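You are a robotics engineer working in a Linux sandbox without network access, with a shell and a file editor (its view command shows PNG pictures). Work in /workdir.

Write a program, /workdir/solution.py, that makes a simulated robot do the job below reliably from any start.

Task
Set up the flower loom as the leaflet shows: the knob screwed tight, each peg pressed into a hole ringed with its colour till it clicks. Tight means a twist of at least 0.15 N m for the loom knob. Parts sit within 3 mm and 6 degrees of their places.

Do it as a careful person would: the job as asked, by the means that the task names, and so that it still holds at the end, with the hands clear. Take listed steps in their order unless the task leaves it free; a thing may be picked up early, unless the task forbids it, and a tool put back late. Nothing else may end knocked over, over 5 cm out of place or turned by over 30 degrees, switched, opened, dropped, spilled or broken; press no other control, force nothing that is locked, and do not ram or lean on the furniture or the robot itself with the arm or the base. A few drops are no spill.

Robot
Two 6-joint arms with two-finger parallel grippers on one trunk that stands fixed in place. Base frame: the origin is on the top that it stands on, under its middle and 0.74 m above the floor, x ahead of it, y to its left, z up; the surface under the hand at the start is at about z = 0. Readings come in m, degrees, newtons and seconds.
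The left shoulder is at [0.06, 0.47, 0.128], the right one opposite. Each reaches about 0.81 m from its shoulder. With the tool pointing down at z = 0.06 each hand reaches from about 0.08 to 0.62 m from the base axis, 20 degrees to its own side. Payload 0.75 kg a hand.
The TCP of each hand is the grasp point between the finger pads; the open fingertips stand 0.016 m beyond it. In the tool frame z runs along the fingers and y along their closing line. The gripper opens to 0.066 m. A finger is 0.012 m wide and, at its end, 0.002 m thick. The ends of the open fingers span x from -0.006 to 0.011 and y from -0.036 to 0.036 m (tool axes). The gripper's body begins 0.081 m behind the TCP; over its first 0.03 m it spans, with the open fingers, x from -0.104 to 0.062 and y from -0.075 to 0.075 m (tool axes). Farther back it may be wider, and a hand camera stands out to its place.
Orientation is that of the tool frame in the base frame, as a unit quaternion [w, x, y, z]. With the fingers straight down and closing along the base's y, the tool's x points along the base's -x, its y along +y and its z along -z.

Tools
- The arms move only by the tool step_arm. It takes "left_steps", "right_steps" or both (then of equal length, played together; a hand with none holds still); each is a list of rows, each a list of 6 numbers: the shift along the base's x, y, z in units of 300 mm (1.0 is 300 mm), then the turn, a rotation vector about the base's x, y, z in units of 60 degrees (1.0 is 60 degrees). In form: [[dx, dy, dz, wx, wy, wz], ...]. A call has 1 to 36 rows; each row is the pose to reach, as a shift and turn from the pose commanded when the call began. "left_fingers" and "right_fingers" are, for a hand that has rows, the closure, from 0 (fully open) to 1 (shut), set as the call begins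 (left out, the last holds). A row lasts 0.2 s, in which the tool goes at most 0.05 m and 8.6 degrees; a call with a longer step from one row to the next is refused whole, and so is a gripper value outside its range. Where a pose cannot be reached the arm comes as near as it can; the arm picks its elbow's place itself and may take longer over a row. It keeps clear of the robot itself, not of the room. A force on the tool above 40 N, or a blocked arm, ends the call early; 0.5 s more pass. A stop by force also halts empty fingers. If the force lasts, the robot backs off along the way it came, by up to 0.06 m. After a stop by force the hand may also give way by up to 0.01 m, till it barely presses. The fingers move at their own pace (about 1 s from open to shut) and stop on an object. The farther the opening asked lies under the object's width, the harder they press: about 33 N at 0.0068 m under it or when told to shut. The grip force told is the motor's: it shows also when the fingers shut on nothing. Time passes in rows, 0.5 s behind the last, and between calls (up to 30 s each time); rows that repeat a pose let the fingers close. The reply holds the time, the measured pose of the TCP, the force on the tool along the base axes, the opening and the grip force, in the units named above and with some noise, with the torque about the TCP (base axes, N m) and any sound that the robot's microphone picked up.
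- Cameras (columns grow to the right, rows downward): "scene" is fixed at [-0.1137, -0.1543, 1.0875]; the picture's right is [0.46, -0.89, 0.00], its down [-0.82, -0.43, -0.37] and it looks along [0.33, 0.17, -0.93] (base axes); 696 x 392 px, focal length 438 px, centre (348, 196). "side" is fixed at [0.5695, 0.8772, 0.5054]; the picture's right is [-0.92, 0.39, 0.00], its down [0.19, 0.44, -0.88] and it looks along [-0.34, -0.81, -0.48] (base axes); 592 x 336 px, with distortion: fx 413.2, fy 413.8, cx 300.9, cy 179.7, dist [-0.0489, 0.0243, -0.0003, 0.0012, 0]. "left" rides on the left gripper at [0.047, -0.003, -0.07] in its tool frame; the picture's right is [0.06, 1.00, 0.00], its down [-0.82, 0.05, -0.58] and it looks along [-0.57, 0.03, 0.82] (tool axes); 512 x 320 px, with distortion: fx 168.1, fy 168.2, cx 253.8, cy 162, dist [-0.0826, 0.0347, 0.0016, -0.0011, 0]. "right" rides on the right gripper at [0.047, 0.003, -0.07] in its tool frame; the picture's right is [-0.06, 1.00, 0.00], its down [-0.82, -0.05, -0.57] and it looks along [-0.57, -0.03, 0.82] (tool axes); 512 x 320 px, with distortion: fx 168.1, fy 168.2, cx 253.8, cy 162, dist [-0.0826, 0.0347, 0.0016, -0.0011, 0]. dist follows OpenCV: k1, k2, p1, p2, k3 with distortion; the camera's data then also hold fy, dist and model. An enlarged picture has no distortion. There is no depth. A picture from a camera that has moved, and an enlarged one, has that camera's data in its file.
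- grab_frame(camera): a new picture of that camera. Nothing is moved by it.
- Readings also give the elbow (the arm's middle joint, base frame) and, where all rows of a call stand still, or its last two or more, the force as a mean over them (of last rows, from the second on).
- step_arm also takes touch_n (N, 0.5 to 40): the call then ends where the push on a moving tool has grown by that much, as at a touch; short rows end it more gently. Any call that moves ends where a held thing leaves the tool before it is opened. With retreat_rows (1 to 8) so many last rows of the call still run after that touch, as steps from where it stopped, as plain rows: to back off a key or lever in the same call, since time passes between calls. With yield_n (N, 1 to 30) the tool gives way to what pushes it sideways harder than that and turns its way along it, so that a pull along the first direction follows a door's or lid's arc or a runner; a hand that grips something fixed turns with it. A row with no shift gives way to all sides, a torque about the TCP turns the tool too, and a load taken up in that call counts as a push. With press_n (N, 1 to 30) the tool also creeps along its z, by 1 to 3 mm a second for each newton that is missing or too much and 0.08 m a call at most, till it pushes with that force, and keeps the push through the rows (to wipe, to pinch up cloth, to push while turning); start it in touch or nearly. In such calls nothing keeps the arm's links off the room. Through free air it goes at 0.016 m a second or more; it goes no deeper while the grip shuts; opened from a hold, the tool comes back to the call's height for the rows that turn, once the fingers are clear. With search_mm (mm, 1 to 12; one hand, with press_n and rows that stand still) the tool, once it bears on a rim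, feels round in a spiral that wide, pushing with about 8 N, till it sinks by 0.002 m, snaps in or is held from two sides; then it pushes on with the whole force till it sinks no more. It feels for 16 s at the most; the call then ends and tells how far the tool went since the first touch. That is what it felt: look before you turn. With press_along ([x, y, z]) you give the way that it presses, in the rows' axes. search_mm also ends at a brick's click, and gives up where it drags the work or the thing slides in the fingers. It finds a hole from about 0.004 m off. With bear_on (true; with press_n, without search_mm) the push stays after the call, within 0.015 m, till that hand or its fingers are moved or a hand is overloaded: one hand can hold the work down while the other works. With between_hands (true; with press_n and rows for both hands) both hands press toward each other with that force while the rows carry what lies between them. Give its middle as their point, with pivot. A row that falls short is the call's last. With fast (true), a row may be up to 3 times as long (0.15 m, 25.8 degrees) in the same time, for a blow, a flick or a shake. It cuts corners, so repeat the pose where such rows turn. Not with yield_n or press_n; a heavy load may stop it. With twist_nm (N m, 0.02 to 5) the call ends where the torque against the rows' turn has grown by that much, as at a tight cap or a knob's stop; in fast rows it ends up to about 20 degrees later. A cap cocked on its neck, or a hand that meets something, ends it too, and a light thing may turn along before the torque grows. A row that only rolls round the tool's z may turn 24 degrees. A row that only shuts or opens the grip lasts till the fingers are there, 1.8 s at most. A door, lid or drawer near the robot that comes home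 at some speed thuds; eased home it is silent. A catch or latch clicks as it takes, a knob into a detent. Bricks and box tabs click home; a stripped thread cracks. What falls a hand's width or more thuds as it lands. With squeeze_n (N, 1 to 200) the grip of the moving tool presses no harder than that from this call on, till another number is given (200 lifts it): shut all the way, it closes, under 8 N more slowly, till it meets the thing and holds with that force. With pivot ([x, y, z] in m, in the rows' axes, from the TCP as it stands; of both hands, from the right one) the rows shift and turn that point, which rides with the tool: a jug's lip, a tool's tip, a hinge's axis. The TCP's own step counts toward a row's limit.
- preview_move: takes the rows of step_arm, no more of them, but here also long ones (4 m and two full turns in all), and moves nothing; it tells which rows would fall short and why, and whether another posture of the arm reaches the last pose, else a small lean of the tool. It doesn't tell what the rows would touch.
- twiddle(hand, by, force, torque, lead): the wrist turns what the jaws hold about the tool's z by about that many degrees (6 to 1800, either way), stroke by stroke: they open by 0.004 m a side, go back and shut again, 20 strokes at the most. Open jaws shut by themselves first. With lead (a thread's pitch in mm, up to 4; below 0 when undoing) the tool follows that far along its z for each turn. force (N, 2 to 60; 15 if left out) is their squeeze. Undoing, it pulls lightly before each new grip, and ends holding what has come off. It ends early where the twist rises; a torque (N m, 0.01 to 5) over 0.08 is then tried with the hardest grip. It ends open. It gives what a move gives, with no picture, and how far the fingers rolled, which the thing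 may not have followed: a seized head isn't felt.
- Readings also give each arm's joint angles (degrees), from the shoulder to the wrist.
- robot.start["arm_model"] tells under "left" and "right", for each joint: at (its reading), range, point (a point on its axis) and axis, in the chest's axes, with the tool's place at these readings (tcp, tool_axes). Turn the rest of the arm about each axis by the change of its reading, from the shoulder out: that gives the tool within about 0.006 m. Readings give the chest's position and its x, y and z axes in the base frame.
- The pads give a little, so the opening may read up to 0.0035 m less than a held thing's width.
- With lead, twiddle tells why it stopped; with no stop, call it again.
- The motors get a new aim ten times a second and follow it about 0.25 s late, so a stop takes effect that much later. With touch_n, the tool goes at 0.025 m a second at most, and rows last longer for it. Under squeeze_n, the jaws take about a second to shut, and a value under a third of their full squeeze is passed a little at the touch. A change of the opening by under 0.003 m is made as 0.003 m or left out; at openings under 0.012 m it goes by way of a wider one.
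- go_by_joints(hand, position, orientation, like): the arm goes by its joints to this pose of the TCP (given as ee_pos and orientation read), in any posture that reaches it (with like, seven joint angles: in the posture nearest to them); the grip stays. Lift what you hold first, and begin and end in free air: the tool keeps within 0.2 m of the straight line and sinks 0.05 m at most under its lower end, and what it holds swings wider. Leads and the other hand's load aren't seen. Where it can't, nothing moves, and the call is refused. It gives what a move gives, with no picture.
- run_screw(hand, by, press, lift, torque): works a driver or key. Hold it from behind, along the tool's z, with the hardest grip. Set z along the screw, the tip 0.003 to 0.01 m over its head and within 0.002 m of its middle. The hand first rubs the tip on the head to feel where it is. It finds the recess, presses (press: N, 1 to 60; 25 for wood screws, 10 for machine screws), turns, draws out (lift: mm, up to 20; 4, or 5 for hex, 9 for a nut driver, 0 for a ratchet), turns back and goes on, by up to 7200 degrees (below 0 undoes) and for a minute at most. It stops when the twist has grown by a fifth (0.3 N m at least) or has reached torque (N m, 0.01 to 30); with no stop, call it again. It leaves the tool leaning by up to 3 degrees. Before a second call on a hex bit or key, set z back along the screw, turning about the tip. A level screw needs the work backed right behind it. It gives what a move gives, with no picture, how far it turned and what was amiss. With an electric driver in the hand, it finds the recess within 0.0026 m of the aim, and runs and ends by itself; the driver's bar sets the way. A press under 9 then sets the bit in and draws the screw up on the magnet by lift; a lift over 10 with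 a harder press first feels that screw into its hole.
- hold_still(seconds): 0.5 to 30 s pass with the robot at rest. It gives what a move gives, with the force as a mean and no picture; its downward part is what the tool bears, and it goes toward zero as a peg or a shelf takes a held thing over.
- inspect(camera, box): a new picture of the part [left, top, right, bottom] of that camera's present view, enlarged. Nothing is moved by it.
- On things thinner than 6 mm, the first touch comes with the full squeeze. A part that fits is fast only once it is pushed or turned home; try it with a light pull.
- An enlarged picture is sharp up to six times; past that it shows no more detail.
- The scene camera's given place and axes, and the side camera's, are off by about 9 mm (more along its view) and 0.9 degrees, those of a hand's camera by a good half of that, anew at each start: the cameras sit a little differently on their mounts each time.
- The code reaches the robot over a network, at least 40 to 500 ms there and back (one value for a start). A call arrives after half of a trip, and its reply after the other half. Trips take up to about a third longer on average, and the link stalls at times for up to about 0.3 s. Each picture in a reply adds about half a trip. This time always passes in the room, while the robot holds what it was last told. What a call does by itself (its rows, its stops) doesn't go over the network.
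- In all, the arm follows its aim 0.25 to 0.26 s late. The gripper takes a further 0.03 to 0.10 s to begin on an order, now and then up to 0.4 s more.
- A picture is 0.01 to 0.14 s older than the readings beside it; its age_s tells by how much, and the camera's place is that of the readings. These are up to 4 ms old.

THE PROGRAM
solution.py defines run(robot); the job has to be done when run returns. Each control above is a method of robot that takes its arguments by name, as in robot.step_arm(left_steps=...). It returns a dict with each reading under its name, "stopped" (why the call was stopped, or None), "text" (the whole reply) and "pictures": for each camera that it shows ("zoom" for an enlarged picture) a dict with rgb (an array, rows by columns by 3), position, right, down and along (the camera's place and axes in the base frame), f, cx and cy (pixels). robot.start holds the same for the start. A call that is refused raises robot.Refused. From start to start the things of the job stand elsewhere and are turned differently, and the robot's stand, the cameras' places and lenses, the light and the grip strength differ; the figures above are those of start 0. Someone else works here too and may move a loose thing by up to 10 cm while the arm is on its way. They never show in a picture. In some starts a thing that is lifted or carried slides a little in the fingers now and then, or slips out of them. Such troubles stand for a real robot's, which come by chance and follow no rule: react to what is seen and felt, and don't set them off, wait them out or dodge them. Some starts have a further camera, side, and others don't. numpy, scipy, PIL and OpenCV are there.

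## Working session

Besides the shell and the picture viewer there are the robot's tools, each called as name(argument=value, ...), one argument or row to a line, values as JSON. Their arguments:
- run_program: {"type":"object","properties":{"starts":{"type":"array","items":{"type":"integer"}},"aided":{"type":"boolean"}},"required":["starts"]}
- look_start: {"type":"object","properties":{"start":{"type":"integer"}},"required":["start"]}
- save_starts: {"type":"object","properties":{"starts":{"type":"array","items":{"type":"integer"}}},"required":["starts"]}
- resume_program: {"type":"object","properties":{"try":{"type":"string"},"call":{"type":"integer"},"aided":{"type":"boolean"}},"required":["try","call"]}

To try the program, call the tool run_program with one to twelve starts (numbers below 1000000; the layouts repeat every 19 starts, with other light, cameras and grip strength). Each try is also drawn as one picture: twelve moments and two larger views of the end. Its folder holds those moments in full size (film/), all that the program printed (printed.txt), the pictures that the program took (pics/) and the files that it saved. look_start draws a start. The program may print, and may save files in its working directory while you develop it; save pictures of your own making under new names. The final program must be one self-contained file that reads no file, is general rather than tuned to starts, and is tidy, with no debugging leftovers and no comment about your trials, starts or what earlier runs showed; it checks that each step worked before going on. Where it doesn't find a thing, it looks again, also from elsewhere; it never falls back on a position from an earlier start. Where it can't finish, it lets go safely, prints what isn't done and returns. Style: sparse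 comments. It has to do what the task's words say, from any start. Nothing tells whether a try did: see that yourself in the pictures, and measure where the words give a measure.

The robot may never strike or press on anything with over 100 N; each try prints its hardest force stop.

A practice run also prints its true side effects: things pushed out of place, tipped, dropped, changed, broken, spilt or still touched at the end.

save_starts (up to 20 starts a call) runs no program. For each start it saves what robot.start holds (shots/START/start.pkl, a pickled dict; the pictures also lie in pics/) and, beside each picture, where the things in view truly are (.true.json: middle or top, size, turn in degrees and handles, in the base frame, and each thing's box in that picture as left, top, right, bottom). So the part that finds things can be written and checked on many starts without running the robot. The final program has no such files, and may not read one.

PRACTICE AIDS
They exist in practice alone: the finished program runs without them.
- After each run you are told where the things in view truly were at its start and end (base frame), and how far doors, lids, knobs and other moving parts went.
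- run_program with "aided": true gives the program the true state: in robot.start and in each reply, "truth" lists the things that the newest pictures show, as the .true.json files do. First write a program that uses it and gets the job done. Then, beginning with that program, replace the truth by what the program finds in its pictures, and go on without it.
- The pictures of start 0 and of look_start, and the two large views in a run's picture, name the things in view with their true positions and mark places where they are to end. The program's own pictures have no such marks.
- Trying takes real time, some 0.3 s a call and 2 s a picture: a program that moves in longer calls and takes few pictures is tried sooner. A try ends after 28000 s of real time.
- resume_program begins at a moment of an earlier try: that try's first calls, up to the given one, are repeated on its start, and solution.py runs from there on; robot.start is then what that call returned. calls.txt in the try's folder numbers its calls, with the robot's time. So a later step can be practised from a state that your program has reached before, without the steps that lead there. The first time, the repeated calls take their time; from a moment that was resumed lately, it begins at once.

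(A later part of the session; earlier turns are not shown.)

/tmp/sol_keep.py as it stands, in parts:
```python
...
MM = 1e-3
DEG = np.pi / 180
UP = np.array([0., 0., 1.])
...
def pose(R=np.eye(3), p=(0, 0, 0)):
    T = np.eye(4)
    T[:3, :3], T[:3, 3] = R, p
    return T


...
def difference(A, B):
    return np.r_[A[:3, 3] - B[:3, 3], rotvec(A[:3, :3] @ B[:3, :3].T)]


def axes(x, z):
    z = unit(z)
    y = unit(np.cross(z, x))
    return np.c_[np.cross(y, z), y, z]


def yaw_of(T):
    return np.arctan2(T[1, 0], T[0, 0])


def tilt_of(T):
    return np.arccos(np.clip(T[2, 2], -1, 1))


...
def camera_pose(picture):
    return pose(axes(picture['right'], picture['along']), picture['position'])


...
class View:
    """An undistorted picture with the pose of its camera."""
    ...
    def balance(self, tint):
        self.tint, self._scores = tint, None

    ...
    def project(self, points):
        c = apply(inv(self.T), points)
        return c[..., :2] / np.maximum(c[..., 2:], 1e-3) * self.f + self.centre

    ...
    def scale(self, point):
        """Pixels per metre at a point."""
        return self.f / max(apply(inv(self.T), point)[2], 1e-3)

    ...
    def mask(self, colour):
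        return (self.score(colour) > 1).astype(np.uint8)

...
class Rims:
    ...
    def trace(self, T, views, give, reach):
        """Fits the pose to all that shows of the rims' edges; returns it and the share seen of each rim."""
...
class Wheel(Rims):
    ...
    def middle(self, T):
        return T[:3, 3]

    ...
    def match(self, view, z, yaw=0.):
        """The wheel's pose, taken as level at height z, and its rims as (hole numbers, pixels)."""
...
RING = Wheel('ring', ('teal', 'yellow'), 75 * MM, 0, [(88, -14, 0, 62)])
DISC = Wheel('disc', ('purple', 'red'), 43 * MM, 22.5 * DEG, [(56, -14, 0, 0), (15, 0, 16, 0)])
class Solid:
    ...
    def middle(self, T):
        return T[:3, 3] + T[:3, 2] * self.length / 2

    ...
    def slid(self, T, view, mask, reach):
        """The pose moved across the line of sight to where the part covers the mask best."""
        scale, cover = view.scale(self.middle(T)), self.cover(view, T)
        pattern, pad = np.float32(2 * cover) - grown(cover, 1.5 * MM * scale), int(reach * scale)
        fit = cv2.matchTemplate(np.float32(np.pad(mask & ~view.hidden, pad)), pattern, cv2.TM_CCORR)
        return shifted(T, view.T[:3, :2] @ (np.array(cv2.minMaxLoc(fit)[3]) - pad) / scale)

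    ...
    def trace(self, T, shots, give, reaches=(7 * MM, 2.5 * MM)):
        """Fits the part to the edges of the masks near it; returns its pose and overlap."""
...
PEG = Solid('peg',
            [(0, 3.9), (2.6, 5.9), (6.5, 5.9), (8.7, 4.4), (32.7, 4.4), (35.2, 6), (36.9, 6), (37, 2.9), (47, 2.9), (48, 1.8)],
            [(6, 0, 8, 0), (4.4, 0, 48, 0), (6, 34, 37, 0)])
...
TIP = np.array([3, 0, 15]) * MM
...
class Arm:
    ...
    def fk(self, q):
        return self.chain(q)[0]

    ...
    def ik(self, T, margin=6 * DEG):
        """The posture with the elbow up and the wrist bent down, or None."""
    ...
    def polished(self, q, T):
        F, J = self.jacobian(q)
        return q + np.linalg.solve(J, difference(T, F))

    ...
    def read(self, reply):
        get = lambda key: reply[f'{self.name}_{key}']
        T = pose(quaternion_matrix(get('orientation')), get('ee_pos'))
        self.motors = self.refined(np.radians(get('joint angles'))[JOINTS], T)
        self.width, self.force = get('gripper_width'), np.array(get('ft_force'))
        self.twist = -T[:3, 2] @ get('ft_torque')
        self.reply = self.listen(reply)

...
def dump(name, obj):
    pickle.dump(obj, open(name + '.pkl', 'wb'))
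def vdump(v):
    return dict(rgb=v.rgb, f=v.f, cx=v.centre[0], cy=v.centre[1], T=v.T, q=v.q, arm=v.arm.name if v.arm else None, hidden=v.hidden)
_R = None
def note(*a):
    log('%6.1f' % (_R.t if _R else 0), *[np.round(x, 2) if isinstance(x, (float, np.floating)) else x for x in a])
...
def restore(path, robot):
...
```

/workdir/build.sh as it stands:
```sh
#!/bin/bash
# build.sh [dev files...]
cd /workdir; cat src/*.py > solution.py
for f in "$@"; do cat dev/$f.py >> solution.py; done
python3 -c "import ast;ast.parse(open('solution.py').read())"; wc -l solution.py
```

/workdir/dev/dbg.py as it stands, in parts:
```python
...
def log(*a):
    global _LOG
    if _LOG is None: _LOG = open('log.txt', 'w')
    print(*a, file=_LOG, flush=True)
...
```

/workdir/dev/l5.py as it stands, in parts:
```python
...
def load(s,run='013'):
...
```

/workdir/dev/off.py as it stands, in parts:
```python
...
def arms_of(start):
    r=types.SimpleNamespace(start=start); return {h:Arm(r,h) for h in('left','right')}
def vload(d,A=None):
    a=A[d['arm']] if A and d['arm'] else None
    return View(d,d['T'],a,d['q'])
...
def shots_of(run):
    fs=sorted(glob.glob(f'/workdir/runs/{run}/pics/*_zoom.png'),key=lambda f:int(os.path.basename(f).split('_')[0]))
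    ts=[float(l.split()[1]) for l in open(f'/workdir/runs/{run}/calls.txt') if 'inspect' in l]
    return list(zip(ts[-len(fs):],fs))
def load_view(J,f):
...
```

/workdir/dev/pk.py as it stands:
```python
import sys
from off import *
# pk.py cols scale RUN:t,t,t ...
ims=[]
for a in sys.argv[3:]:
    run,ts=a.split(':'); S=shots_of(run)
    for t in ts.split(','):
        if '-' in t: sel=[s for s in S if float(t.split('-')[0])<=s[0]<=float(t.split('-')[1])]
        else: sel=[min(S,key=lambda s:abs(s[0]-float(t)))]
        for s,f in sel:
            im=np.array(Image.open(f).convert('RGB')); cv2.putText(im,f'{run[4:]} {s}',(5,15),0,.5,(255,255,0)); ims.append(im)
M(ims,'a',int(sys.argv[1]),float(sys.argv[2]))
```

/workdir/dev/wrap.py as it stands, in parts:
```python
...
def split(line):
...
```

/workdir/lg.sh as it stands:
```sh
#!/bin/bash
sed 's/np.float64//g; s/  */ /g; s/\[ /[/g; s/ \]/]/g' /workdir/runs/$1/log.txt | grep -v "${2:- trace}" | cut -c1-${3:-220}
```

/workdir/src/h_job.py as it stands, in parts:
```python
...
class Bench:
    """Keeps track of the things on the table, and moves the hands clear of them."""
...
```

View /workdir/v/a.png

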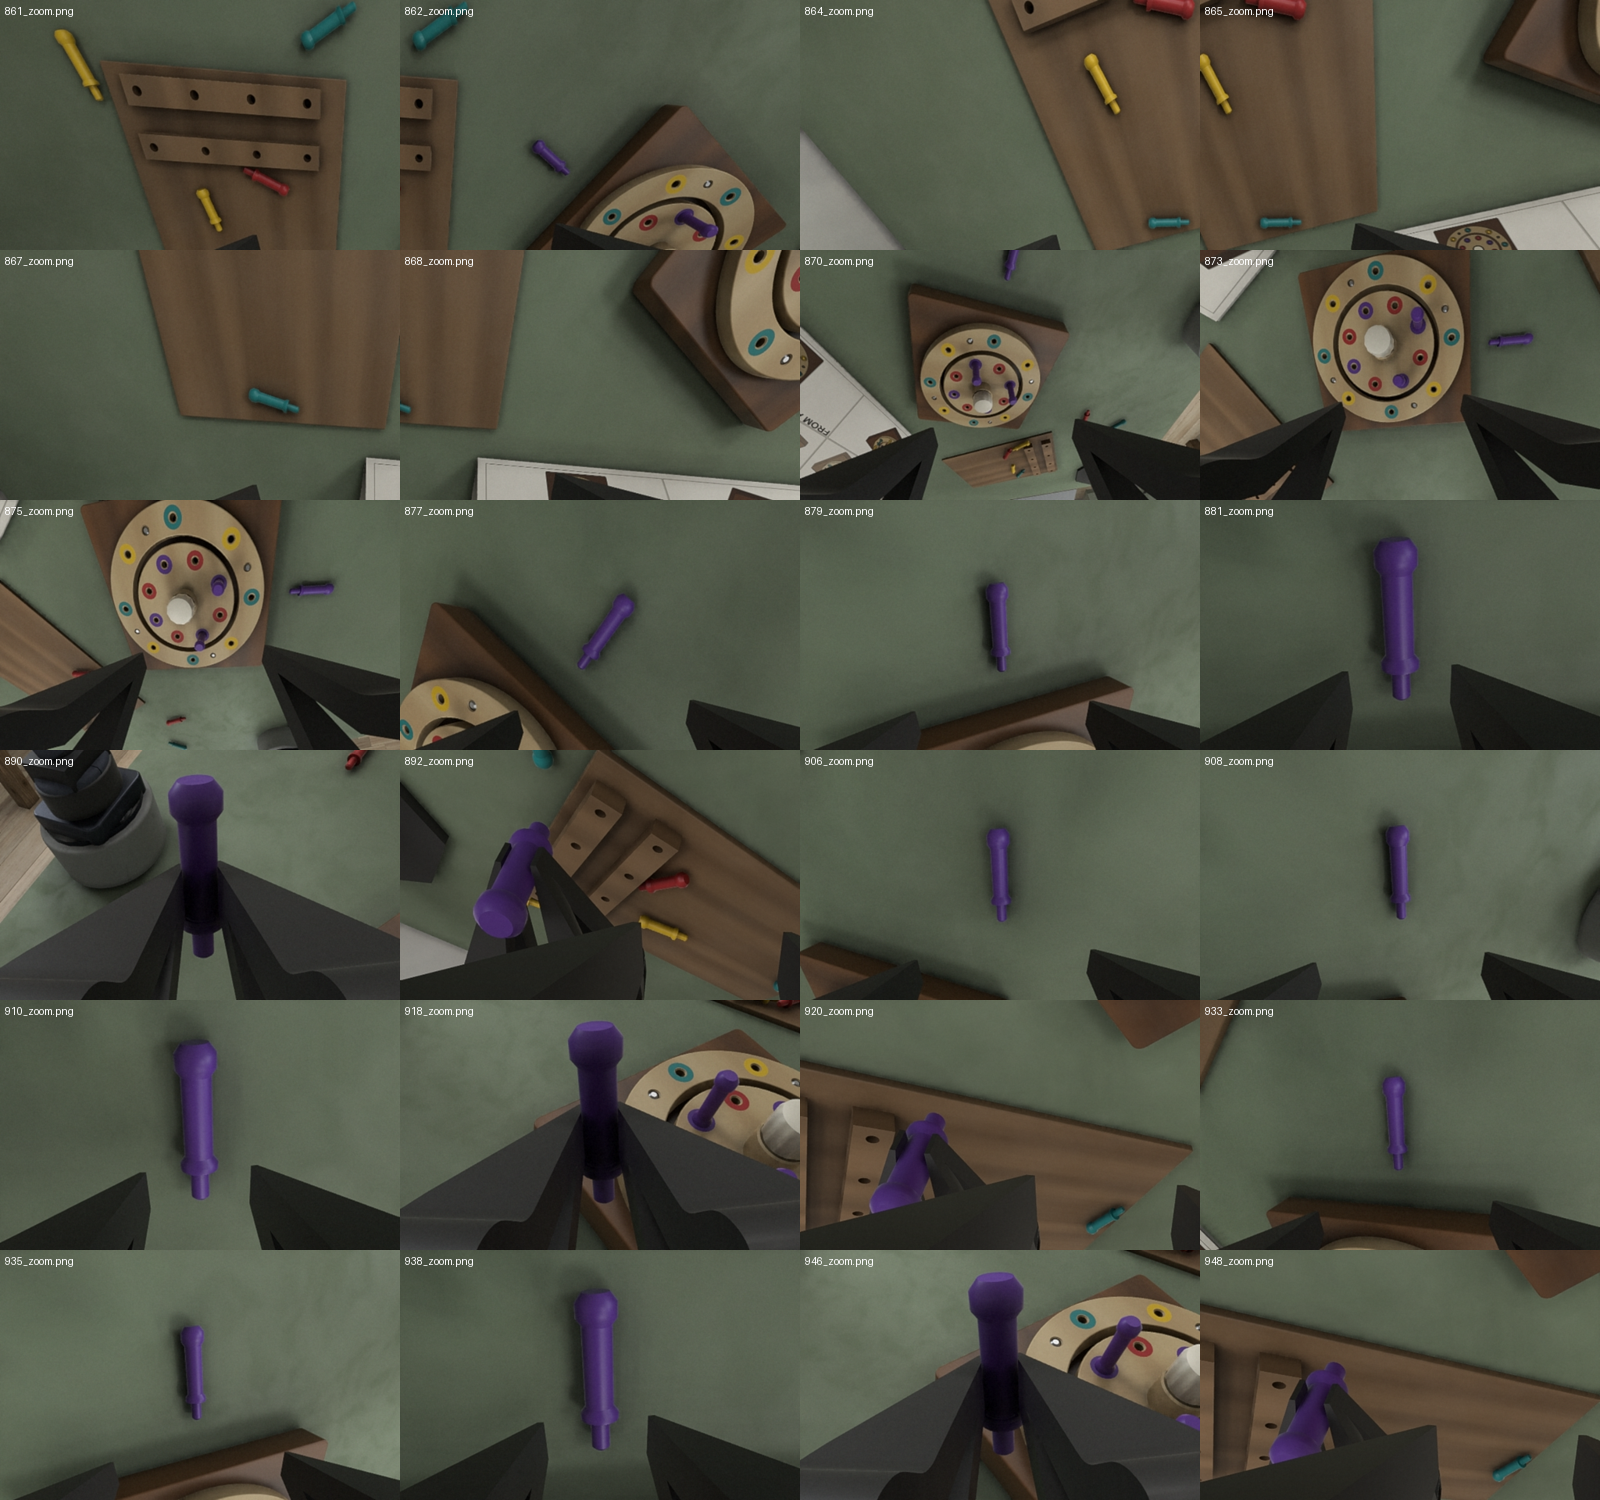

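```bash
cd /workdir && grep -n "def pass_peg" -A40 src/j_pegs.py | grep -n "note\|#dev"; grep -n "note(" src/f_calib.py src/h_job.py; cat dev/dbg.py | head -60; ./lg.sh 056_start74 | head -40
```

```text
15:250-        T = peg.T  #dev
17:252-        note('taker sees', apply(inv(T), peg.T[:3, 3]) * 1e3, T[:3, :3].T @ peg.T[:3, 2] * 100)
18:253-        T = peg.T  #dev
23:258-        note('taker sees', apply(inv(T), peg.T[:3, 3]) * 1e3, T[:3, :3].T @ peg.T[:3, 2] * 100)
41:276-        note('  feel', (apply(arm.T, pin) - apply(T, pin)) * 1e3, arm.force, arm.heard)
src/h_job.py:204:        note('join', difference(*seen) / np.repeat([MM, DEG], 3), turns / DEG, (gap - np.c_[-swing[0], swing[1]] @ turns) * 1e3)
import pickle, time, os, json
from PIL import Image
np.set_printoptions(suppress=True, linewidth=200, precision=1)
_LOG = None
def log(*a):
    global _LOG
    if _LOG is None: _LOG = open('log.txt', 'w')
    print(*a, file=_LOG, flush=True)
def dump(name, obj):
    pickle.dump(obj, open(name + '.pkl', 'wb'))
def vdump(v):
    return dict(rgb=v.rgb, f=v.f, cx=v.centre[0], cy=v.centre[1], T=v.T, q=v.q, arm=v.arm.name if v.arm else None, hidden=v.hidden)
_R = None
def note(*a):
    log('%6.1f' % (_R.t if _R else 0), *[np.round(x, 2) if isinstance(x, (float, np.floating)) else x for x in a])
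class Tap:
    def __init__(s, robot):
        global _R
        s.r, s.t, s.n, s.start, s.Refused = robot, 0, 0, robot.start, robot.Refused; _R = s
    def __getattr__(s, k):
        def f(**kw):
            out = getattr(s.r, k)(**kw); s.n += 1; s.t = out.get('t', s.t)
            if out.get('stopped'): note('STOPPED', k, out['stopped'])
            return out
        return f
_CL = ('Arm', 'View', 'Thing', 'Bench', 'Fitter', 'Pegger', 'Job')
def _blank(c): return object.__new__(c)
def save(J, name):
    r = J.robot
    for o in [J] + J.arms: o.robot = None
    class P(pickle.Pickler):
        def persistent_id(s, o):
            if isinstance(o, (Wheel, Solid)): return 'part:' + o.name
            if isinstance(o, type) and o.__name__ in _CL: return 'class:' + o.__name__
            if o is _blank: return 'class:_blank'
        def reducer_override(s, o):
            if type(o).__name__ in _CL:
                d = dict(o.__dict__)
                if '_scores' in d: d['_scores'] = None
                return _blank, (type(o),), d
            return NotImplemented
    with open(name + '.pkl', 'wb') as f: P(f).dump(J)
    for o in [J] + J.arms: o.robot = r
    note('saved', name, 'call', r.n if r else None)
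def restore(path, robot):
    G = globals()
    class U(pickle.Unpickler):
        def persistent_load(s, k):
            t, n = k.split(':')
            return G[n.upper()] if t == 'part' else G.get('Job', G['Pegger']) if n in ('Bench', 'Fitter', 'Pegger') else G[n]
    J = U(open(path, 'rb')).load()
    for o in [J] + J.arms: o.robot = robot
    J.__dict__ = {**dict(decoys=[], setbacks=0, scene_camera=np.array([-.1137,-.1543,1.0875]), chance=np.random.default_rng(0)), **J.__dict__}
    for a in J.arms: a.__dict__.setdefault('gripping', False)
    for t in J.things():
        t.__dict__ = {**dict(visits=0, tried=[], presses=0, clicked=t in J.seated.values()), **t.__dict__}
    return J

import traceback
def explain(e):
 0.0 STEP look round
 134.5 join [-9.6 5.3 0.6 0. 0. 1.6] [0.1 1.3] [-0. -0.1 0.3]
 134.5 stock [4, 4, 4, 4] [314.6 -260.3 12.9]
 134.5 saved look_round_134 call 92
 134.5 STEP put on the ring
 170.7 base left 2 [272.4 18.4 -0.6] -35.85 0.95
 177.5 studied ring [433.1 320.1 19.9] 0.26 -2.07
 190.2 take ring [0.6 -0.1 -0.9] width 25.7 [0.3 -1. -0.4]
 192.6 in hand [-1.7 2.1 -2.9 2.1 -1.3 3.1]
 198.1 in hand [0.1 0.2 0.1 0.2 -0.1 0.1]
 200.5 in hand [0. 0.1 0.2 0. -0.1 0.1]
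 209.2 set_on 7.0 [-1.1 0.2 15.1] [-1.7 4.4 17.7] 
 211.4 press 2 [-0.1 0.3 3.1] [-2.7 8.1 -2.2] 25.6 
 216.2 set_on 7.0 [0.2 -2. 7.2] [0.9 -3. 4.3] 
 217.4 set_on 3.33 [0. -1.8 2.7] [0.6 -3.4 5.] 
 218.7 set_on -0.33 [0.1 -1.7 0.9] [0.8 -2. 5.5] 
 220.0 set_on -4.0 [0.1 -1.7 0.6] [1.1 -2.9 13.4] 
 222.8 released [-0. -0. -0.1] 
 229.8 studied ring [272.6 18.8 43.] 0.14 -36.02
 229.8 seat [0.1 0.4 1.6 0.1 -0. -0.2]
 229.8 saved ring call 132
 229.8 STEP put on the disc
 241.4 studied ring [272. 15.5 41.9] 0.36 -36.29
 246.9 studied disc [441.4 -228.1 20.3] 0.52 23.13
 258.7 take disc [-0.3 0.7 0.3] width 28.9 [-0.1 0.8 1.6]
 260.9 in hand [-0.1 0.8 -0.2 0.3 -0.5 0.]
 266.1 in hand [-0. 0. -0. -0.1 -0. -0.]
 268.1 in hand [0. -0. 0. 0. -0. -0.]
 268.1 follow [0.1 0.2 -0.2 0.3 -0.1 0.]
 271.5 set_on 23.0 [-0.2 0.7 24.5] [0.7 0.9 3.4] 
 272.7 set_on 19.14 [-0.6 -0.1 18.8] [0.4 0. 2.5] 
 273.9 set_on 15.29 [-0.3 0.6 15.5] [0.4 2. 3.5] 
 275.1 set_on 11.43 [-0.4 0.6 12.7] [-0.2 0.4 2.7] 
 276.3 set_on 7.57 [-0.2 0.9 10.8] [0.8 0.1 7.] 
 278.5 press 2 [-0.3 -0.2 -2.] [3.9 7.5 2.7] 28.9 
 279.7 set_on 3.71 [-0.2 -0.3 5.7] [-0.2 0.6 1.6] 
 280.9 set_on -0.14 [-0.1 -0.2 2.3] [0.2 1.7 2.8] 
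 282.1 set_on -4.0 [-0.1 0.4 0.1] [0.5 2.6 5.5] 
 284.5 released [0.1 -0.1 -0.1] 
 291.4 studied disc [272.1 15.5 41.8] 0.16 76.07
```

```bash
cd /workdir && cat > dev/t_meet.py <<'E'
import re,glob,numpy as np
for r in sorted(glob.glob('/workdir/runs/0[45]*_start*/log.txt')):
    L=open(r).read().replace('np.float64','').splitlines()
    v=[np.array(re.search(r'\[(.*?)\]',l).group(1).split(),float) for l in L if 'taker sees' in l]
    j=[l.split('join')[1] for l in L if ' join ' in l]
    if len(v)>6 and j:
        d=np.linalg.norm(v,axis=1); big=np.sort(d)[::-1][:len(d)//2]
        print(r.split('/')[-2],'med %.1f max %.1f'%(np.median(big),big.max()),re.sub(' +',' ',j[0]))
E
python3 dev/t_meet.py | sort -k5 -n -r | head -24; python3 dev/t_meet.py | wc -l; sed -n 60,100p dev/dbg.py; ls dev/*.py | tr '\n' ' '
```

```text
042_start15 med 4.9 max 13.3  [-3.9 4.9 1.3 0. 0. 1.5] [0.2 0.7] [-0. -0.3 1.1]
056_start67 med 5.8 max 10.5  [-19.9 -2.4 -4.5 0. 0. 1. ] [-1.4 1. ] [-0.1 -0.8 2.3]
042_start14 med 7.3 max 10.5  [ 2.6 9.1 -2.6 0. 0. 0.4] [1. 0.9] [-0. 1.1 -2.6]
056_start75 med 4.3 max 8.8  [ 2.8 -4.9 -1.3 0. 0. 0.3] [-0.2 -0.6] [ 0. -0.7 2. ]
041_start12 med 4.9 max 8.8  [-1.1 0.2 -3. 0. 0. 0.7] [0. 0.2] [-0. -0.5 0.8]
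041_start10 med 4.9 max 8.0  [-17.5 -3.5 0.4 0. 0. -0.3] [-1.4 0.7] [-0. -0.3 0.8]
056_start77 med 5.8 max 7.9  [-8.9 3.3 -0.3 0. 0. 1.6] [-0.1 1. ] [-0. -0.5 1.3]
055_start68 med 5.7 max 7.9  [-1.9 -0.8 1.5 0. 0. 0.4] [-0.2 0.1] [-0. -0.3 0.9]
041_start11 med 7.2 max 7.9  [ 0.4 -0. 1.3 0. 0. -0.1] [ 0. -0.] [ 0. 0. -0.1]
053_start44 med 6.5 max 7.8  [-0.9 4.5 -7.5 0. 0. 0.9] [0.6 0.7] [-0. 0.4 -0.6]
048_start47 med 6.3 max 7.6  [ 1.4 -7.5 -1.4 0. 0. 0.5] [-0.6 -0.7] [ 0. -1.2 3.1]
055_start69 med 5.6 max 7.4  [-2.6 -0. -3.3 0. 0. 0.3] [-0.1 0.2] [-0. -0.2 0.4]
055_start73 med 4.8 max 7.3  [-3.1 -4.8 1.7 0. 0. -0.3] [-0.8 -0.5] [-0. -1.1 1.7]
055_start71 med 5.9 max 7.3  [ 0.9 4.9 -0.5 0. 0. 0.5] [0.6 0.5] [-0. 0.5 -1. ]
053_start42 med 5.5 max 7.0  [ -7.9 -14.3 1.7 0. 0. -1.2] [-1.9 -1.1] [-0. -1.2 2.9]
043_start20 med 4.9 max 6.9  [-10.6 7.4 0.3 0. 0. 1.7] [0.2 1.5] [-0. 0.1 -0.1]
056_start76 med 3.4 max 6.7  [11.5 -1.8 -0.6 0. 0. 0.5] [ 0.5 -0.9] [ 0. -0.6 1.5]
056_start74 med 4.5 max 6.6  [-9.6 5.3 0.6 0. 0. 1.6] [0.1 1.3] [-0. -0.1 0.3]
053_start45 med 5.3 max 6.5  [-3.2 -1.9 -2.8 0. 0. 1.3] [-0.3 0.1] [-0. -0.8 2.5]
043_start25 med 4.4 max 6.5  [ 3.1 2.1 -5.1 0. 0. -0.3] [0.4 0. ] [ 0. 0.7 -1.3]
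043_start22 med 4.4 max 6.4  [-7. 0.6 0.1 0. 0. -0.8] [-0.5 0.4] [-0. 0.8 -1.3]
042_start18 med 2.6 max 6.3  [ 6.5 -7.3 0.5 0. 0. 0. ] [-0.2 -1.1] [ 0. -0.9 2.3]
043_start26 med 4.4 max 6.2  [ 0.6 0.3 -2.4 0. 0. 0.8] [0.1 0. ] [ 0. -0.3 1.1]
042_start13 med 4.9 max 5.9  [16.3 -3.7 0.3 0. 0. -0.4] [ 0.6 -1.3] [ 0. -0.3 0.7]
48
def explain(e):
    note('FAILED', repr(e))
    if not isinstance(e, Failed): log(traceback.format_exc())
    _F.append(e)
    if STOP_AT_FAILURE or len(_F) >= MAX_FAILURES: raise SystemExit
def checkpoint(J, name):
    J.sightings = J.tips = None
    name = name + ('_%d' % _R.t if name == 'look round' or name in [n for n, *_ in J.steps()] else '')
    save(J, name.replace('press in ', '').replace(' peg ', '').replace('put on the ', '').replace(' ', '_'))
    if name == LAST: raise SystemExit
STOP_AT_FAILURE, LAST, MAX_FAILURES, _F = False, None, 8, []
_run = globals().get('run')
def run(robot):
    try: _run(Tap(robot))
    except SystemExit: pass
    import resource; u = resource.getrusage(resource.RUSAGE_SELF); note('END cpu', u.ru_utime, 'MB', u.ru_maxrss // 1024)
def resumed(path, last=None, stop=False):
    def run(robot):
        global LAST, STOP_AT_FAILURE
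        LAST, STOP_AT_FAILURE = last, stop
        try: restore('/workdir/runs/' + path + '.pkl', Tap(robot)).work()
        except SystemExit: pass
    return run
dev/cal0.py dev/cal1.py dev/dbg.py dev/e1.py dev/e10.py dev/e2.py dev/e3.py dev/e4.py dev/e5.py dev/e50.py dev/e51.py dev/e52.py dev/e53.py dev/e54.py dev/e6.py dev/e60.py dev/e61.py dev/e62.py dev/e63.py dev/e64.py dev/e7.py dev/e8.py dev/e9.py dev/ed.py dev/ends.py dev/fake.py dev/final_v1.py dev/fr1.py dev/geo1.py dev/geo2.py dev/k0.py dev/l5.py dev/m1.py dev/m2.py dev/m3.py dev/m4.py dev/m5.py dev/mkset.py dev/off.py dev/ortho.py dev/p2.py dev/p4.py dev/pk.py dev/res.py dev/t1.py dev/t10.py dev/t11.py dev/t12.py dev/t13.py dev/t14.py dev/t15.py dev/t2.py dev/t20.py dev/t21.py dev/t22.py dev/t3.py dev/t30.py dev/t31.py dev/t32.py dev/t33.py dev/t34.py dev/t35.py dev/t36.py dev/t37.py dev/t38.py dev/t39.py dev/t4.py dev/t40.py dev/t41.py dev/t42.py dev/t43.py dev/t44.py dev/t45.py dev/t46.py dev/t47.py dev/t48.py dev/t49.py dev/t5.py dev/t50.py dev/t51.py dev/t52.py dev/t53.py dev/t54.py dev/t6.py dev/t60.py dev/t61.py dev/t7.py dev/t8.py dev/t9.py dev/t_meet.py dev/t_miss.py dev/t_noway.py dev/wrap.py dev/x_drop.py dev/x_home.py dev/x_k3.py dev/x_k4.py dev/x_knob.py dev/x_knob2.py dev/x_last.py dev/x_prev.py dev/x_shots.py dev/x_z.py 
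```

```bash
cd /workdir && cat > dev/x_cal.py <<'E'
_cal = calibrate
def calibrate(arms, wheels, sightings, tips):
    dump('cal%d' % _R.t, dict(wheels={w.name: T for w, T in wheels.items()}, sightings=[(w.name, vdump(v), i, px) for w, v, i, px in sightings],
                     tips=[(vdump(v), w, px) for v, w, px in tips], start=_R.start))
    m = _cal(arms, wheels, sightings, tips)
    note('cal misses', [s[1].arm.name[0] + '%.2f' % x for s, x in zip(sightings, m)], 'tips', len(tips))
    for a in arms: note('  ', a.name, a.offset / DEG, difference(a.mount, a.given_mount) / np.repeat([MM, DEG], 3))
    for w, T in wheels.items(): note('  ', w.name, T[:3, 3] * 1e3, tilt_of(T) / DEG)
    return m
_join = Bench.join_arms
def join_dump(self, views):
    dump('join%d' % _R.t, [vdump(v) for v in views])
    return _join(self, views)
Bench.join_arms = join_dump
LAST = 'put on the ring_999999'
_cp = checkpoint
def checkpoint(J, name):
    _cp(J, name)
    if name == 'put on the disc': raise SystemExit
E
./build.sh dbg x_cal
```

```text
2500 solution.py
```

run_program(
  starts=[424242],
)

```text
start 424242: the program ran to its end; ended at 283 s after 166 calls; force stops 0; side effects: none; picture: runs/063_start424242/film.png
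truly, at the start (base frame, m): loom base middle [0.351, -0.011, 0.035], turned -28.0 degrees; loom ring middle [0.498, 0.354, 0.013], turned -147.0 degrees; loom disc middle [0.403, -0.249, 0.021], turned 97.0 degrees; loom knob middle [0.455, -0.387, 0.016], turned 9.0 degrees; loom peg middle [0.184, -0.254, 0.006], turned 124.0 degrees; loom peg middle [0.316, 0.216, 0.012], turned -68.0 degrees; loom peg middle [0.096, 0.219, 0.006], turned 35.0 degrees; loom peg middle [0.229, -0.462, 0.006], turned -75.0 degrees; loom peg middle [0.341, 0.361, 0.012], turned -37.0 degrees; loom peg middle [0.346, -0.373, 0.012], turned -75.0 degrees; loom peg middle [0.49, -0.342, 0.012], turned 167.0 degrees; loom peg middle [0.357, 0.326, 0.012], turned -9.0 degrees; loom peg middle [0.144, 0.23, 0.006], turned 93.0 degrees; loom peg middle [0.308, -0.31, 0.012], turned 156.0 degrees; loom peg middle [0.215, 0.38, 0.006], turned -108.0 degrees; loom peg middle [0.063, -0.243, 0.006], turned 31.0 degrees
truly, at the end (base frame, m): loom base middle [0.351, -0.011, 0.035], turned -28.0 degrees; loom ring middle [0.351, -0.011, 0.035], turned 152.0 degrees; loom disc middle [0.351, -0.011, 0.043], turned 152.0 degrees; loom knob middle [0.455, -0.387, 0.016], turned 9.0 degrees; loom peg middle [0.184, -0.254, 0.006], turned 124.0 degrees; loom peg middle [0.316, 0.216, 0.012], turned -68.0 degrees; loom peg middle [0.096, 0.219, 0.006], turned 35.0 degrees; loom peg middle [0.341, 0.361, 0.012], turned -37.0 degrees; loom peg middle [0.346, -0.373, 0.012], turned -75.0 degrees; loom peg middle [0.49, -0.342, 0.012], turned 167.0 degrees; loom peg middle [0.357, 0.326, 0.012], turned -9.0 degrees; loom peg middle [0.144, 0.23, 0.006], turned 93.0 degrees; loom peg middle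 [0.308, -0.31, 0.012], turned 156.0 degrees; loom peg middle [0.215, 0.38, 0.006], turned -108.0 degrees; loom peg middle [0.063, -0.243, 0.006], turned 31.0 degrees; loom peg middle [0.308, -0.236, 0.011], turned 47.0 degrees
```

```bash
cd /workdir && ./lg.sh 063_start424242 "set_on" 400; ls runs/063_start424242; cat dev/off.py | head -40
```

```text
 0.0 STEP look round
 136.8 cal misses ['l0.16', 'l0.40', 'l0.18', 'l0.63', 'l0.40', 'l0.27', 'l0.19', 'l0.14', 'l0.11', 'l0.11', 'r0.05', 'r0.05', 'r0.10', 'r0.20', 'r0.06', 'r0.03', 'r0.13', 'r0.13', 'r0.10', 'r0.16'] tips 2
 136.8 left [1.4 0.2 -0.2 -3.2 2.6 1.4] [-4.7 4.9 -0.2 0.3 -0.2 -0.2]
 136.8 right [-1.2 -0.3 0.1 4.9 -1.8 -1.1] [2.8 -2.9 -2.3 0.3 -0.5 0.1]
 136.8 ring [488.5 351.7 20.] 0.62
 136.8 disc [407.7 -242.8 20.] 0.13
 136.8 join [-20.7 -7.2 0.9 0. 0. -0.9] [-2. 0.5] [-0. -0.4 1.]
 136.8 stock [4, 4, 4, 4] [457.7 -378.1 15.9]
 136.8 saved look_round_136 call 92
 136.8 STEP put on the ring
 164.8 base left 2 [355. -2.3 1.1] -26.65 0.95
 172.6 trace 14 [11 12 12 12 12 12 11 11]
 172.6 studied ring [492.3 366.3 20.1] 0.92 33.85
 176.8 trace 5 [12 12 0 12 12 10 0 0]
 182.2 reach [0.3 0.2 0.9]
 184.2 take ring width 26.1
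 186.5 trace 1 [5 0 0 8 12 8 0 0]
 186.5 in hand [-0.1 -0.1 -0.5 -0. -0.3 0.]
 192.1 trace 1 [5 0 0 8 12 8 0 0]
 192.1 in hand [0. 0. -0. 0. 0. 0.]
 194.6 trace 1 [5 0 0 8 12 8 0 0]
 194.6 in hand [0. 0. -0. 0. 0. 0.]
 200.3 press 2 [-0.3 0.2 -2.1] [0.7 -0.9 2.1] 26.1 
 206.4 released [-0.1 -0.5 -0.3] 
 213.2 trace 14 [12 12 12 12 12 12 12 11]
 213.2 studied ring [354.5 -1.2 43.6] 0.29 -26.47
 213.2 seat [-0.4 1.1 0.4 -0.1 0.3 0.2]
 213.2 saved ring call 125
 213.2 STEP put on the disc
 226.6 trace 15 [12 12 12 12 12 12 12 12]
 226.6 studied ring [351. -1.2 42.8] 0.72 -27.6
 233.9 trace 16 [12 12 12 12 12 12 12 12]
 233.9 studied disc [405.5 -239.3 19.4] 0.42 29.39
 236.8 trace 7 [12 8 12 12 12 12 12 8]
 242.3 reach [0.4 -0.2 -0.4]
 244.1 take disc width 29.3
 246.3 trace 6 [11 0 10 12 12 12 9 0]
 246.3 in hand [-0.3 0. 0.3 -0.1 -0.3 0.]
 251.1 trace 6 [11 0 10 12 12 12 10 0]
 251.1 in hand [0. -0. -0. 0. -0. -0.]
 253.1 trace 6 [11 0 10 12 12 12 10 0]
 253.1 in hand [0. 0. -0. 0. 0. -0.]
 253.1 trace 0 [9 0 0 0 0 8 5 7]
 253.1 follow [0.2 0. 0.2 -0.6 -0.3 0.1]
 261.9 press 2 [-0.1 -0.9 -3.8] [3.5 4.9 2.9] 29.3 
 266.5 press 2 [-0.1 -0.8 -3.5] [-4.9 -6.5 1.3] 29.3 
 275.1 released [-0.6 -0.8 0.1] 
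 282.8 trace 16 [12 12 12 12 12 12 12 12]
 282.8 studied disc [351.2 -1.4 43.3] 0.83 84.38
 282.8 seat [-0. -0.3 0.4 0.5 0.7 -0.6]
 282.8 saved disc call 166
 282.8 END cpu 30.01 MB 359
cal136.pkl
calls.txt
disc.pkl
film
film.png
join136.pkl
log.txt
look_round_136.pkl
pics
printed.txt
ring.pkl
solution.py
import sys,glob,pickle,types
src=''.join(open(f).read() for f in sorted(glob.glob('/workdir/src/*.py')))
exec(compile(src,'/workdir/solution.py','exec'),globals())
from PIL import Image
exec(open('/workdir/dev/dbg.py').read(),globals())
def note(*a): print(*[np.round(x,2) if isinstance(x,(float,np.floating)) else x for x in a])
np.set_printoptions(suppress=True,linewidth=200,precision=2)
def arms_of(start):
    r=types.SimpleNamespace(start=start); return {h:Arm(r,h) for h in('left','right')}
def vload(d,A=None):
    a=A[d['arm']] if A and d['arm'] else None
    return View(d,d['T'],a,d['q'])
def M(ims,f,c,scale=1):
    ims=[cv2.resize(i,None,fx=scale,fy=scale,interpolation=cv2.INTER_AREA) for i in ims]
    h=max(i.shape[0] for i in ims); w=max(i.shape[1] for i in ims)
    ims=[np.pad(i,((0,h-i.shape[0]),(0,w-i.shape[1]),(0,0))) for i in ims]
    while len(ims)%c: ims.append(ims[0]*0)
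    Image.fromarray(np.vstack([np.hstack(ims[k:k+c]) for k in range(0,len(ims),c)])).save('/workdir/v/'+f+'.png')
import json,os
def shots_of(run):
    fs=sorted(glob.glob(f'/workdir/runs/{run}/pics/*_zoom.png'),key=lambda f:int(os.path.basename(f).split('_')[0]))
    ts=[float(l.split()[1]) for l in open(f'/workdir/runs/{run}/calls.txt') if 'inspect' in l]
    return list(zip(ts[-len(fs):],fs))
def load_view(J,f):
    d=json.load(open(f[:-4]+'.json')); d['rgb']=np.array(Image.open(f).convert('RGB'))
    C=camera_pose(d); best=None
    arm=[a for a in J.arms if a.name==d.get('camera',d.get('of',''))]
    for a in arm or J.arms:
        T=C@inv(a.given_mount); q=a.ik(T,0)
        if q is None: continue
        for _ in range(3): q=a.polished(q,T)
        c=a.side*T[1,3]
        if best is None or c>best[0]: best=(c,a,q)
    _,a,q=best
    v=View(d,a.fk(q+a.offset)@a.mount,a,q); v.balance(a.tint); return v
def times(run,pat):
    return [float(l.split()[0]) for l in open(f'/workdir/runs/{run}/log.txt') if pat in l]
def draw(im,v,pts,c,closed=True):
    cv2.polylines(im,[np.round(v.project(pts)*8).astype(np.int32)],closed,c,1,cv2.LINE_AA,3)
```

```bash
cd /workdir && paste <(sed -n '1,135p' runs/062_start424242/calls.txt | awk '{print $1,$2,$4}') <(sed -n '1,135p' runs/063_start424242/calls.txt| awk '{print $2,$4}') | awk 'NR%6==0 || NR>88' | tr '\n' '|'; python3 dev/pk.py 5 .62 062_start424242:55-140
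```

```text
6 10.4 inspect	10.4 inspect|12 14.5 inspect	14.5 inspect|18 20.1 inspect	20.1 inspect|24 23.4 inspect	23.4 inspect|30 34.5 inspect	34.4 inspect|36 40.9 step_arm	40.7 step_arm|42 44.2 inspect	44.0 inspect|48 51.1 step_arm	50.9 step_arm|54 64.0 inspect	63.5 inspect|60 74.7 inspect	74.3 inspect|66 85.1 inspect	84.6 inspect|72 101.5 step_arm	100.6 step_arm|78 111.7 step_arm	110.8 step_arm|84 122.0 step_arm	121.2 step_arm|89 129.2 inspect	128.4 inspect|90 132.6 step_arm	131.7 step_arm|91 132.7 inspect	131.8 inspect|92 137.7 step_arm	136.8 step_arm|93 171.3 step_arm	162.4 step_arm|94 171.4 inspect	162.5 inspect|95 173.8 step_arm	164.8 step_arm|96 173.9 inspect	164.9 inspect|97 178.3 step_arm	169.4 step_arm|98 178.4 inspect	169.5 inspect|99 181.6 step_arm	172.6 step_arm|100 181.7 inspect	172.7 inspect|101 186.7 step_arm	176.8 step_arm|102 186.8 inspect	176.9 inspect|103 188.6 step_arm	178.6 step_arm|104 190.2 step_arm	180.2 step_arm|105 192.2 step_arm	182.2 step_arm|106 194.2 step_arm	184.2 step_arm|107 196.5 step_arm	186.5 step_arm|108 196.6 inspect	186.6 inspect|109 201.8 step_arm	192.1 step_arm|110 201.9 inspect	192.2 inspect|111 204.2 step_arm	194.6 step_arm|112 204.3 inspect	194.7 inspect|113 206.2 step_arm	196.4 step_arm|114 207.8 step_arm	198.0 step_arm|115 210.0 step_arm	200.3 step_arm|116 211.2 step_arm	201.6 step_arm|117 213.4 step_arm	202.8 step_arm|118 214.7 step_arm	204.0 step_arm|119 215.9 step_arm	205.0 step_arm|120 216.9 step_arm	206.4 step_arm|121 218.3 step_arm	208.2 step_arm|122 220.2 step_arm	210.7 step_arm|123 222.6 step_arm	210.8 inspect|124 222.7 inspect	213.2 step_arm|125 225.1 step_arm	213.3 inspect|126 225.2 inspect	218.6 step_arm|127 227.4 step_arm	224.2 step_arm|128 232.5 step_arm	224.3 inspect|129 235.8 step_arm	226.6 step_arm|130 235.9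 inspect	226.7 inspect|131 236.1 inspect	230.6 step_arm|132 239.4 step_arm	230.7 inspect|133 239.5 inspect	233.9 step_arm|134 239.7 inspect	234.0 inspect|135 242.2 step_arm	236.8 step_arm|
```

View /workdir/v/a.png

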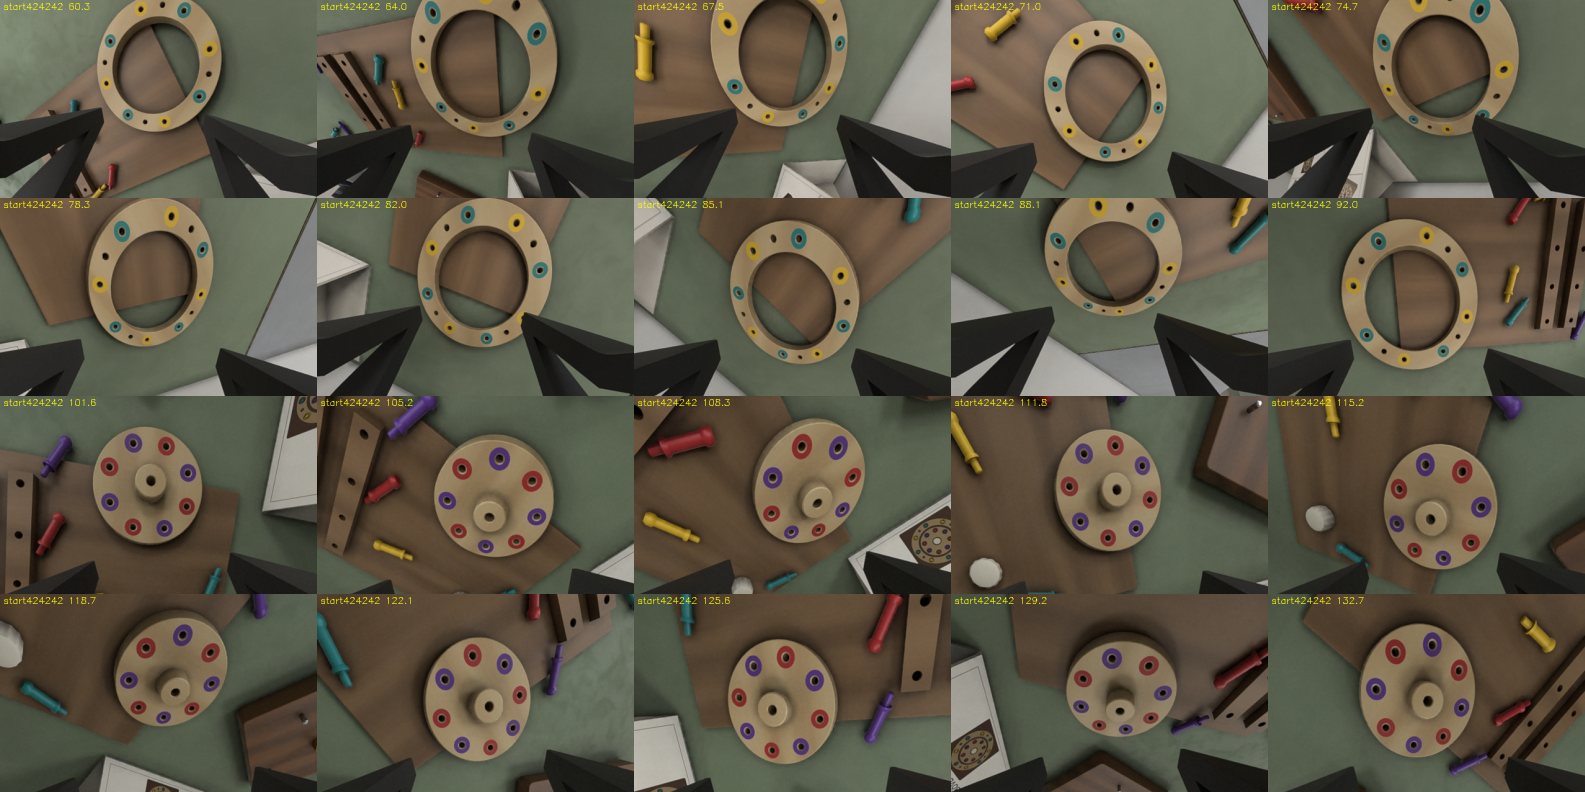

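```bash
cd /workdir/dev && cat > t_cal.py <<'E'
from off import *
import time
run=sys.argv[1]
D=pickle.load(open('/workdir/runs/063_start424242/cal136.pkl','rb'))
A=arms_of(D['start']); J=types.SimpleNamespace(arms=list(A.values()))
J0=restore('/workdir/runs/063_start424242/look_round_136.pkl',None)
for a,b in zip(J.arms,J0.arms): a.tint=b.tint
W={'ring':RING,'disc':DISC}
wheels={W[k]:T for k,T in D['wheels'].items()}
S=[]
for t,f in shots_of(run):
    if 55<t<140:
        v=load_view(J,f); w=RING if v.arm.name=='left' else DISC
        m=w.match(v,.02,yaw_of(wheels[w]))
        print(t,v.arm.name,v.q/DEG,m and (m[0][:3,3]*1e3,round(yaw_of(m[0])/DEG),m[1]))
        if m: S.append((w,v,*m[1:]))
tips=[(vload(v,A),w,px) for v,w,px in D['tips']]
print([px for _,_,px in tips])
t=time.time(); m=calibrate(J.arms,wheels,S,tips); print(m,time.time()-t)
for a in J.arms: note('  ', a.name, a.offset / DEG, difference(a.mount, a.given_mount) / np.repeat([MM, DEG], 3))
for w, T in wheels.items(): note('  ', w.name, T[:3, 3] * 1e3, tilt_of(T) / DEG)
E
python3 t_cal.py 062_start424242
```

```text
60.3 left [ 33.7   34.3   59.34 -20.19  99.47 -90.2 ] (array([494.9 , 343.66,  20.  ]), 31, array([4, 6, 2, 0, 5, 3, 7, 1]))
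64.0 left [  3.54  41.22  40.68  19.92 112.22 -90.41] (array([501.52, 346.01,  20.  ]), 31, array([6, 4, 0, 2, 5, 7, 3]))
67.5 left [ 27.87   0.3  108.65 -16.32  51.76 -40.37] (array([488.94, 346.15,  20.  ]), 33, array([6, 4, 0, 5, 7, 3]))
71.0 left [ 34.45  41.82  32.62 -22.02 118.05 -26.7 ] (array([493.41, 337.99,  20.  ]), 30, array([6, 0, 4, 2, 7, 5, 1, 3]))
74.7 left [  0.98  14.47  89.93  24.34  72.56 -35.27] (array([502.92, 340.9 ,  20.  ]), 33, array([4, 7, 5, 1]))
78.3 left [ 38.5   16.34  75.16 -23.49  90.89  32.32] (array([482.17, 328.36,  20.  ]), 32, array([6, 2, 4, 7, 1, 5, 3]))
82.0 left [ 0.77 29.76 66.87 21.87 92.83 17.36] (array([502.97, 336.57,  20.  ]), 32, array([0, 6, 2, 4, 7, 5, 3]))
85.1 left [ 11.99 -11.83 110.38   7.5   58.6   50.1 ] (array([507.16, 333.33,  20.  ]), 34, array([2, 6, 4, 1, 7, 3, 5]))
88.1 left [ 34.02  17.39  85.11 -24.24  79.43 102.77] (array([490.13, 328.52,  20.  ]), 32, array([6, 4, 1, 7, 3]))
92.0 left [ -1.58  28.6   56.16  22.38 104.2   89.56] (array([511.28, 333.85,  20.  ]), 32, array([2, 0, 4, 6, 1, 3, 7, 5]))
101.6 right [  8.31   1.15 109.04  25.57  68.06  73.85] (array([ 395.35, -263.96,   20.  ]), 31, array([6, 4, 0, 2, 5, 7, 3, 1]))
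105.2 right [ 48.78  24.66  62.31 -18.96 107.85  97.08] (array([ 423.21, -269.4 ,   20.  ]), 28, array([6, 0, 4, 2, 7, 5, 1, 3]))
108.3 right [ 39.61 -11.57 121.48 -17.29  51.36  76.93] (array([ 414.12, -256.15,   20.  ]), 32, array([6, 0, 4, 2, 7, 5, 1, 3]))
111.8 right [ 11.2   25.95  60.46  18.61 108.9   20.03] (array([ 399.88, -268.7 ,   20.  ]), 29, array([0, 6, 2, 4, 7, 1, 5, 3]))
115.2 right [ 45.05  23.8   75.69 -19.45  94.35  27.52] (array([ 417.22, -259.33,   20.  ]), 30, array([0, 6, 2, 4, 7, 1, 5, 3]))
118.7 right [ 12.3  -17.56 115.5   18.3   65.71 -34.51] (array([ 387.09, -272.13,   20.  ]), 31, array([0, 2, 6, 4, 1, 7, 3, 5]))
122.1 right [ 26.62  40.98  47.39   4.98 114.94 -37.07] (array([ 403.16, -261.47,   20.  ]), 28, array([0, 2, 6, 4, 1, 7, 3, 5]))
125.6 right [ 53.55  -2.97 100.15 -23.98  80.16 -30.9 ] (array([ 422.08, -263.66,   20.  ]), 30, array([2, 0, 4, 6, 1, 3, 7, 5]))
129.2 right [  11.75   10.01   95.36   23.64   78.83 -105.38] (array([ 394.25, -272.53,   20.  ]), 30, array([2, 0, 4, 6, 1, 3, 7, 5]))
132.7 right [ 40.61  36.66  49.52 -11.79 114.82 -97.03] (array([ 407.05, -267.95,   20.  ]), 28, array([2, 4, 0, 6, 3, 1, 5, 7]))
[array([[ 82., 133.],
       [383., 152.]]), array([[134., 174.],
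       [415., 157.]])]
[0.17 0.23 0.1  1.17 0.38 0.28 0.12 0.26 0.15 0.17 0.17 0.15 0.09 0.12 0.04 0.14 0.06 0.27 0.08 0.21] 2.469430685043335
   left [ 1.44  0.1  -0.02 -3.12  2.38  1.42] [-4.71  4.66  0.26  0.22 -0.16 -0.3 ]
   right [-1.24 -0.27  0.06  4.8  -1.76 -1.21] [ 3.37 -3.42 -2.01  0.19 -0.63 -0.17]
   ring [488.71 351.42  20.  ] 0.74
   disc [ 408.21 -243.45   20.  ] 0.1
```

```bash
cd /workdir/dev && cat > t_gap.py <<'E'
from off import *
J=restore('/workdir/runs/063_start424242/disc.pkl',None)
for a in J.arms: print(a.name,a.offset/DEG)
S=shots_of('062_start424242')
names={int(os.path.basename(f).split('_')[0]):f for t,f in S}
def lv(f,a):
    d=json.load(open(f[:-4]+'.json')); d['rgb']=np.array(Image.open(f).convert('RGB'))
    T=camera_pose(d)@inv(a.given_mount); q=a.ik(T,0)
    for _ in range(3): q=a.polished(q,T)
    v=View(d,a.fk(q+a.offset)@a.mount,a,q); v.balance(a.tint); return v
print(json.load(open(names[890][:-4]+'.json')).keys())
for g,t in ((890,892),(918,920),(946,948)):
    for G,K in (J.arms,J.arms[::-1]):
        try: vg,vt=lv(names[g],G),lv(names[t],K)
        except Exception as e: continue
        Tg=G.fk(vg.q+G.offset)
        P=Tg@inv(pose(axes([0,0,-1],[1,0,0]),UP*25*MM)@pose(p=-(TIP-UP*4.5*MM)))
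        P,o=PEG.trace(P,[(vg,vg.mask('purple'))],(2*MM,2*MM,2*MM,.15,.15),(8*MM,2*MM))
        print(G.name,'gives',vg.q/DEG,vt.q/DEG,'\n',PEG.middle(P)*1e3,o,'taker px',vt.project(PEG.middle(P)),vt.scale(PEG.middle(P))*MM)
        m=vt.mask('purple'); Q=PEG.slid(P,vt,m,40*MM); Q,o=PEG.trace(Q,[(vt,m)],(6*MM,6*MM,6*MM,.04,.04),(4*MM,2*MM))
        print('   gap',(PEG.middle(Q)-PEG.middle(P))*1e3,o)
E
python3 t_gap.py
```

```text
left [-0.51  0.24 -0.17 -3.15  2.56  1.39]
right [-0.7  -0.28  0.1   4.88 -1.77 -1.1 ]
dict_keys(['position', 'right', 'down', 'along', 'f', 'cx', 'cy', 'age_s'])
right gives [ 40.36   3.48 122.45  68.28  75.34  69.38] [74.72  9.03 88.29 -4.69 42.09 26.17] 
 [ 192.18 -104.01  170.61] 0.7121849394403891 taker px [133.8  124.66] 4.770503164977743
   gap [ 5.71 -0.63  3.88] 0.8380507017332832
right gives [ 33.27  11.15 121.56  75.25  68.49  40.01] [ 72.76  17.21  82.42 -21.76  44.35  19.62] 
 [ 271.8  -105.63  132.15] 0.7272064006771931 taker px [123.44 190.86] 4.612656495033526
   gap [ 5.06 -0.6   2.92] 0.6566642570667651
right gives [ 33.31  11.2  121.65  75.21  68.26  40.91] [ 71.96  16.7   83.79 -20.3   42.15  18.69] 
 [ 271.79 -105.64  130.66] 0.7531386666267329 taker px [121.91 188.24] 4.6169469640439
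   gap [ 5.29 -0.32  3.41] 0.6657920457266397
```

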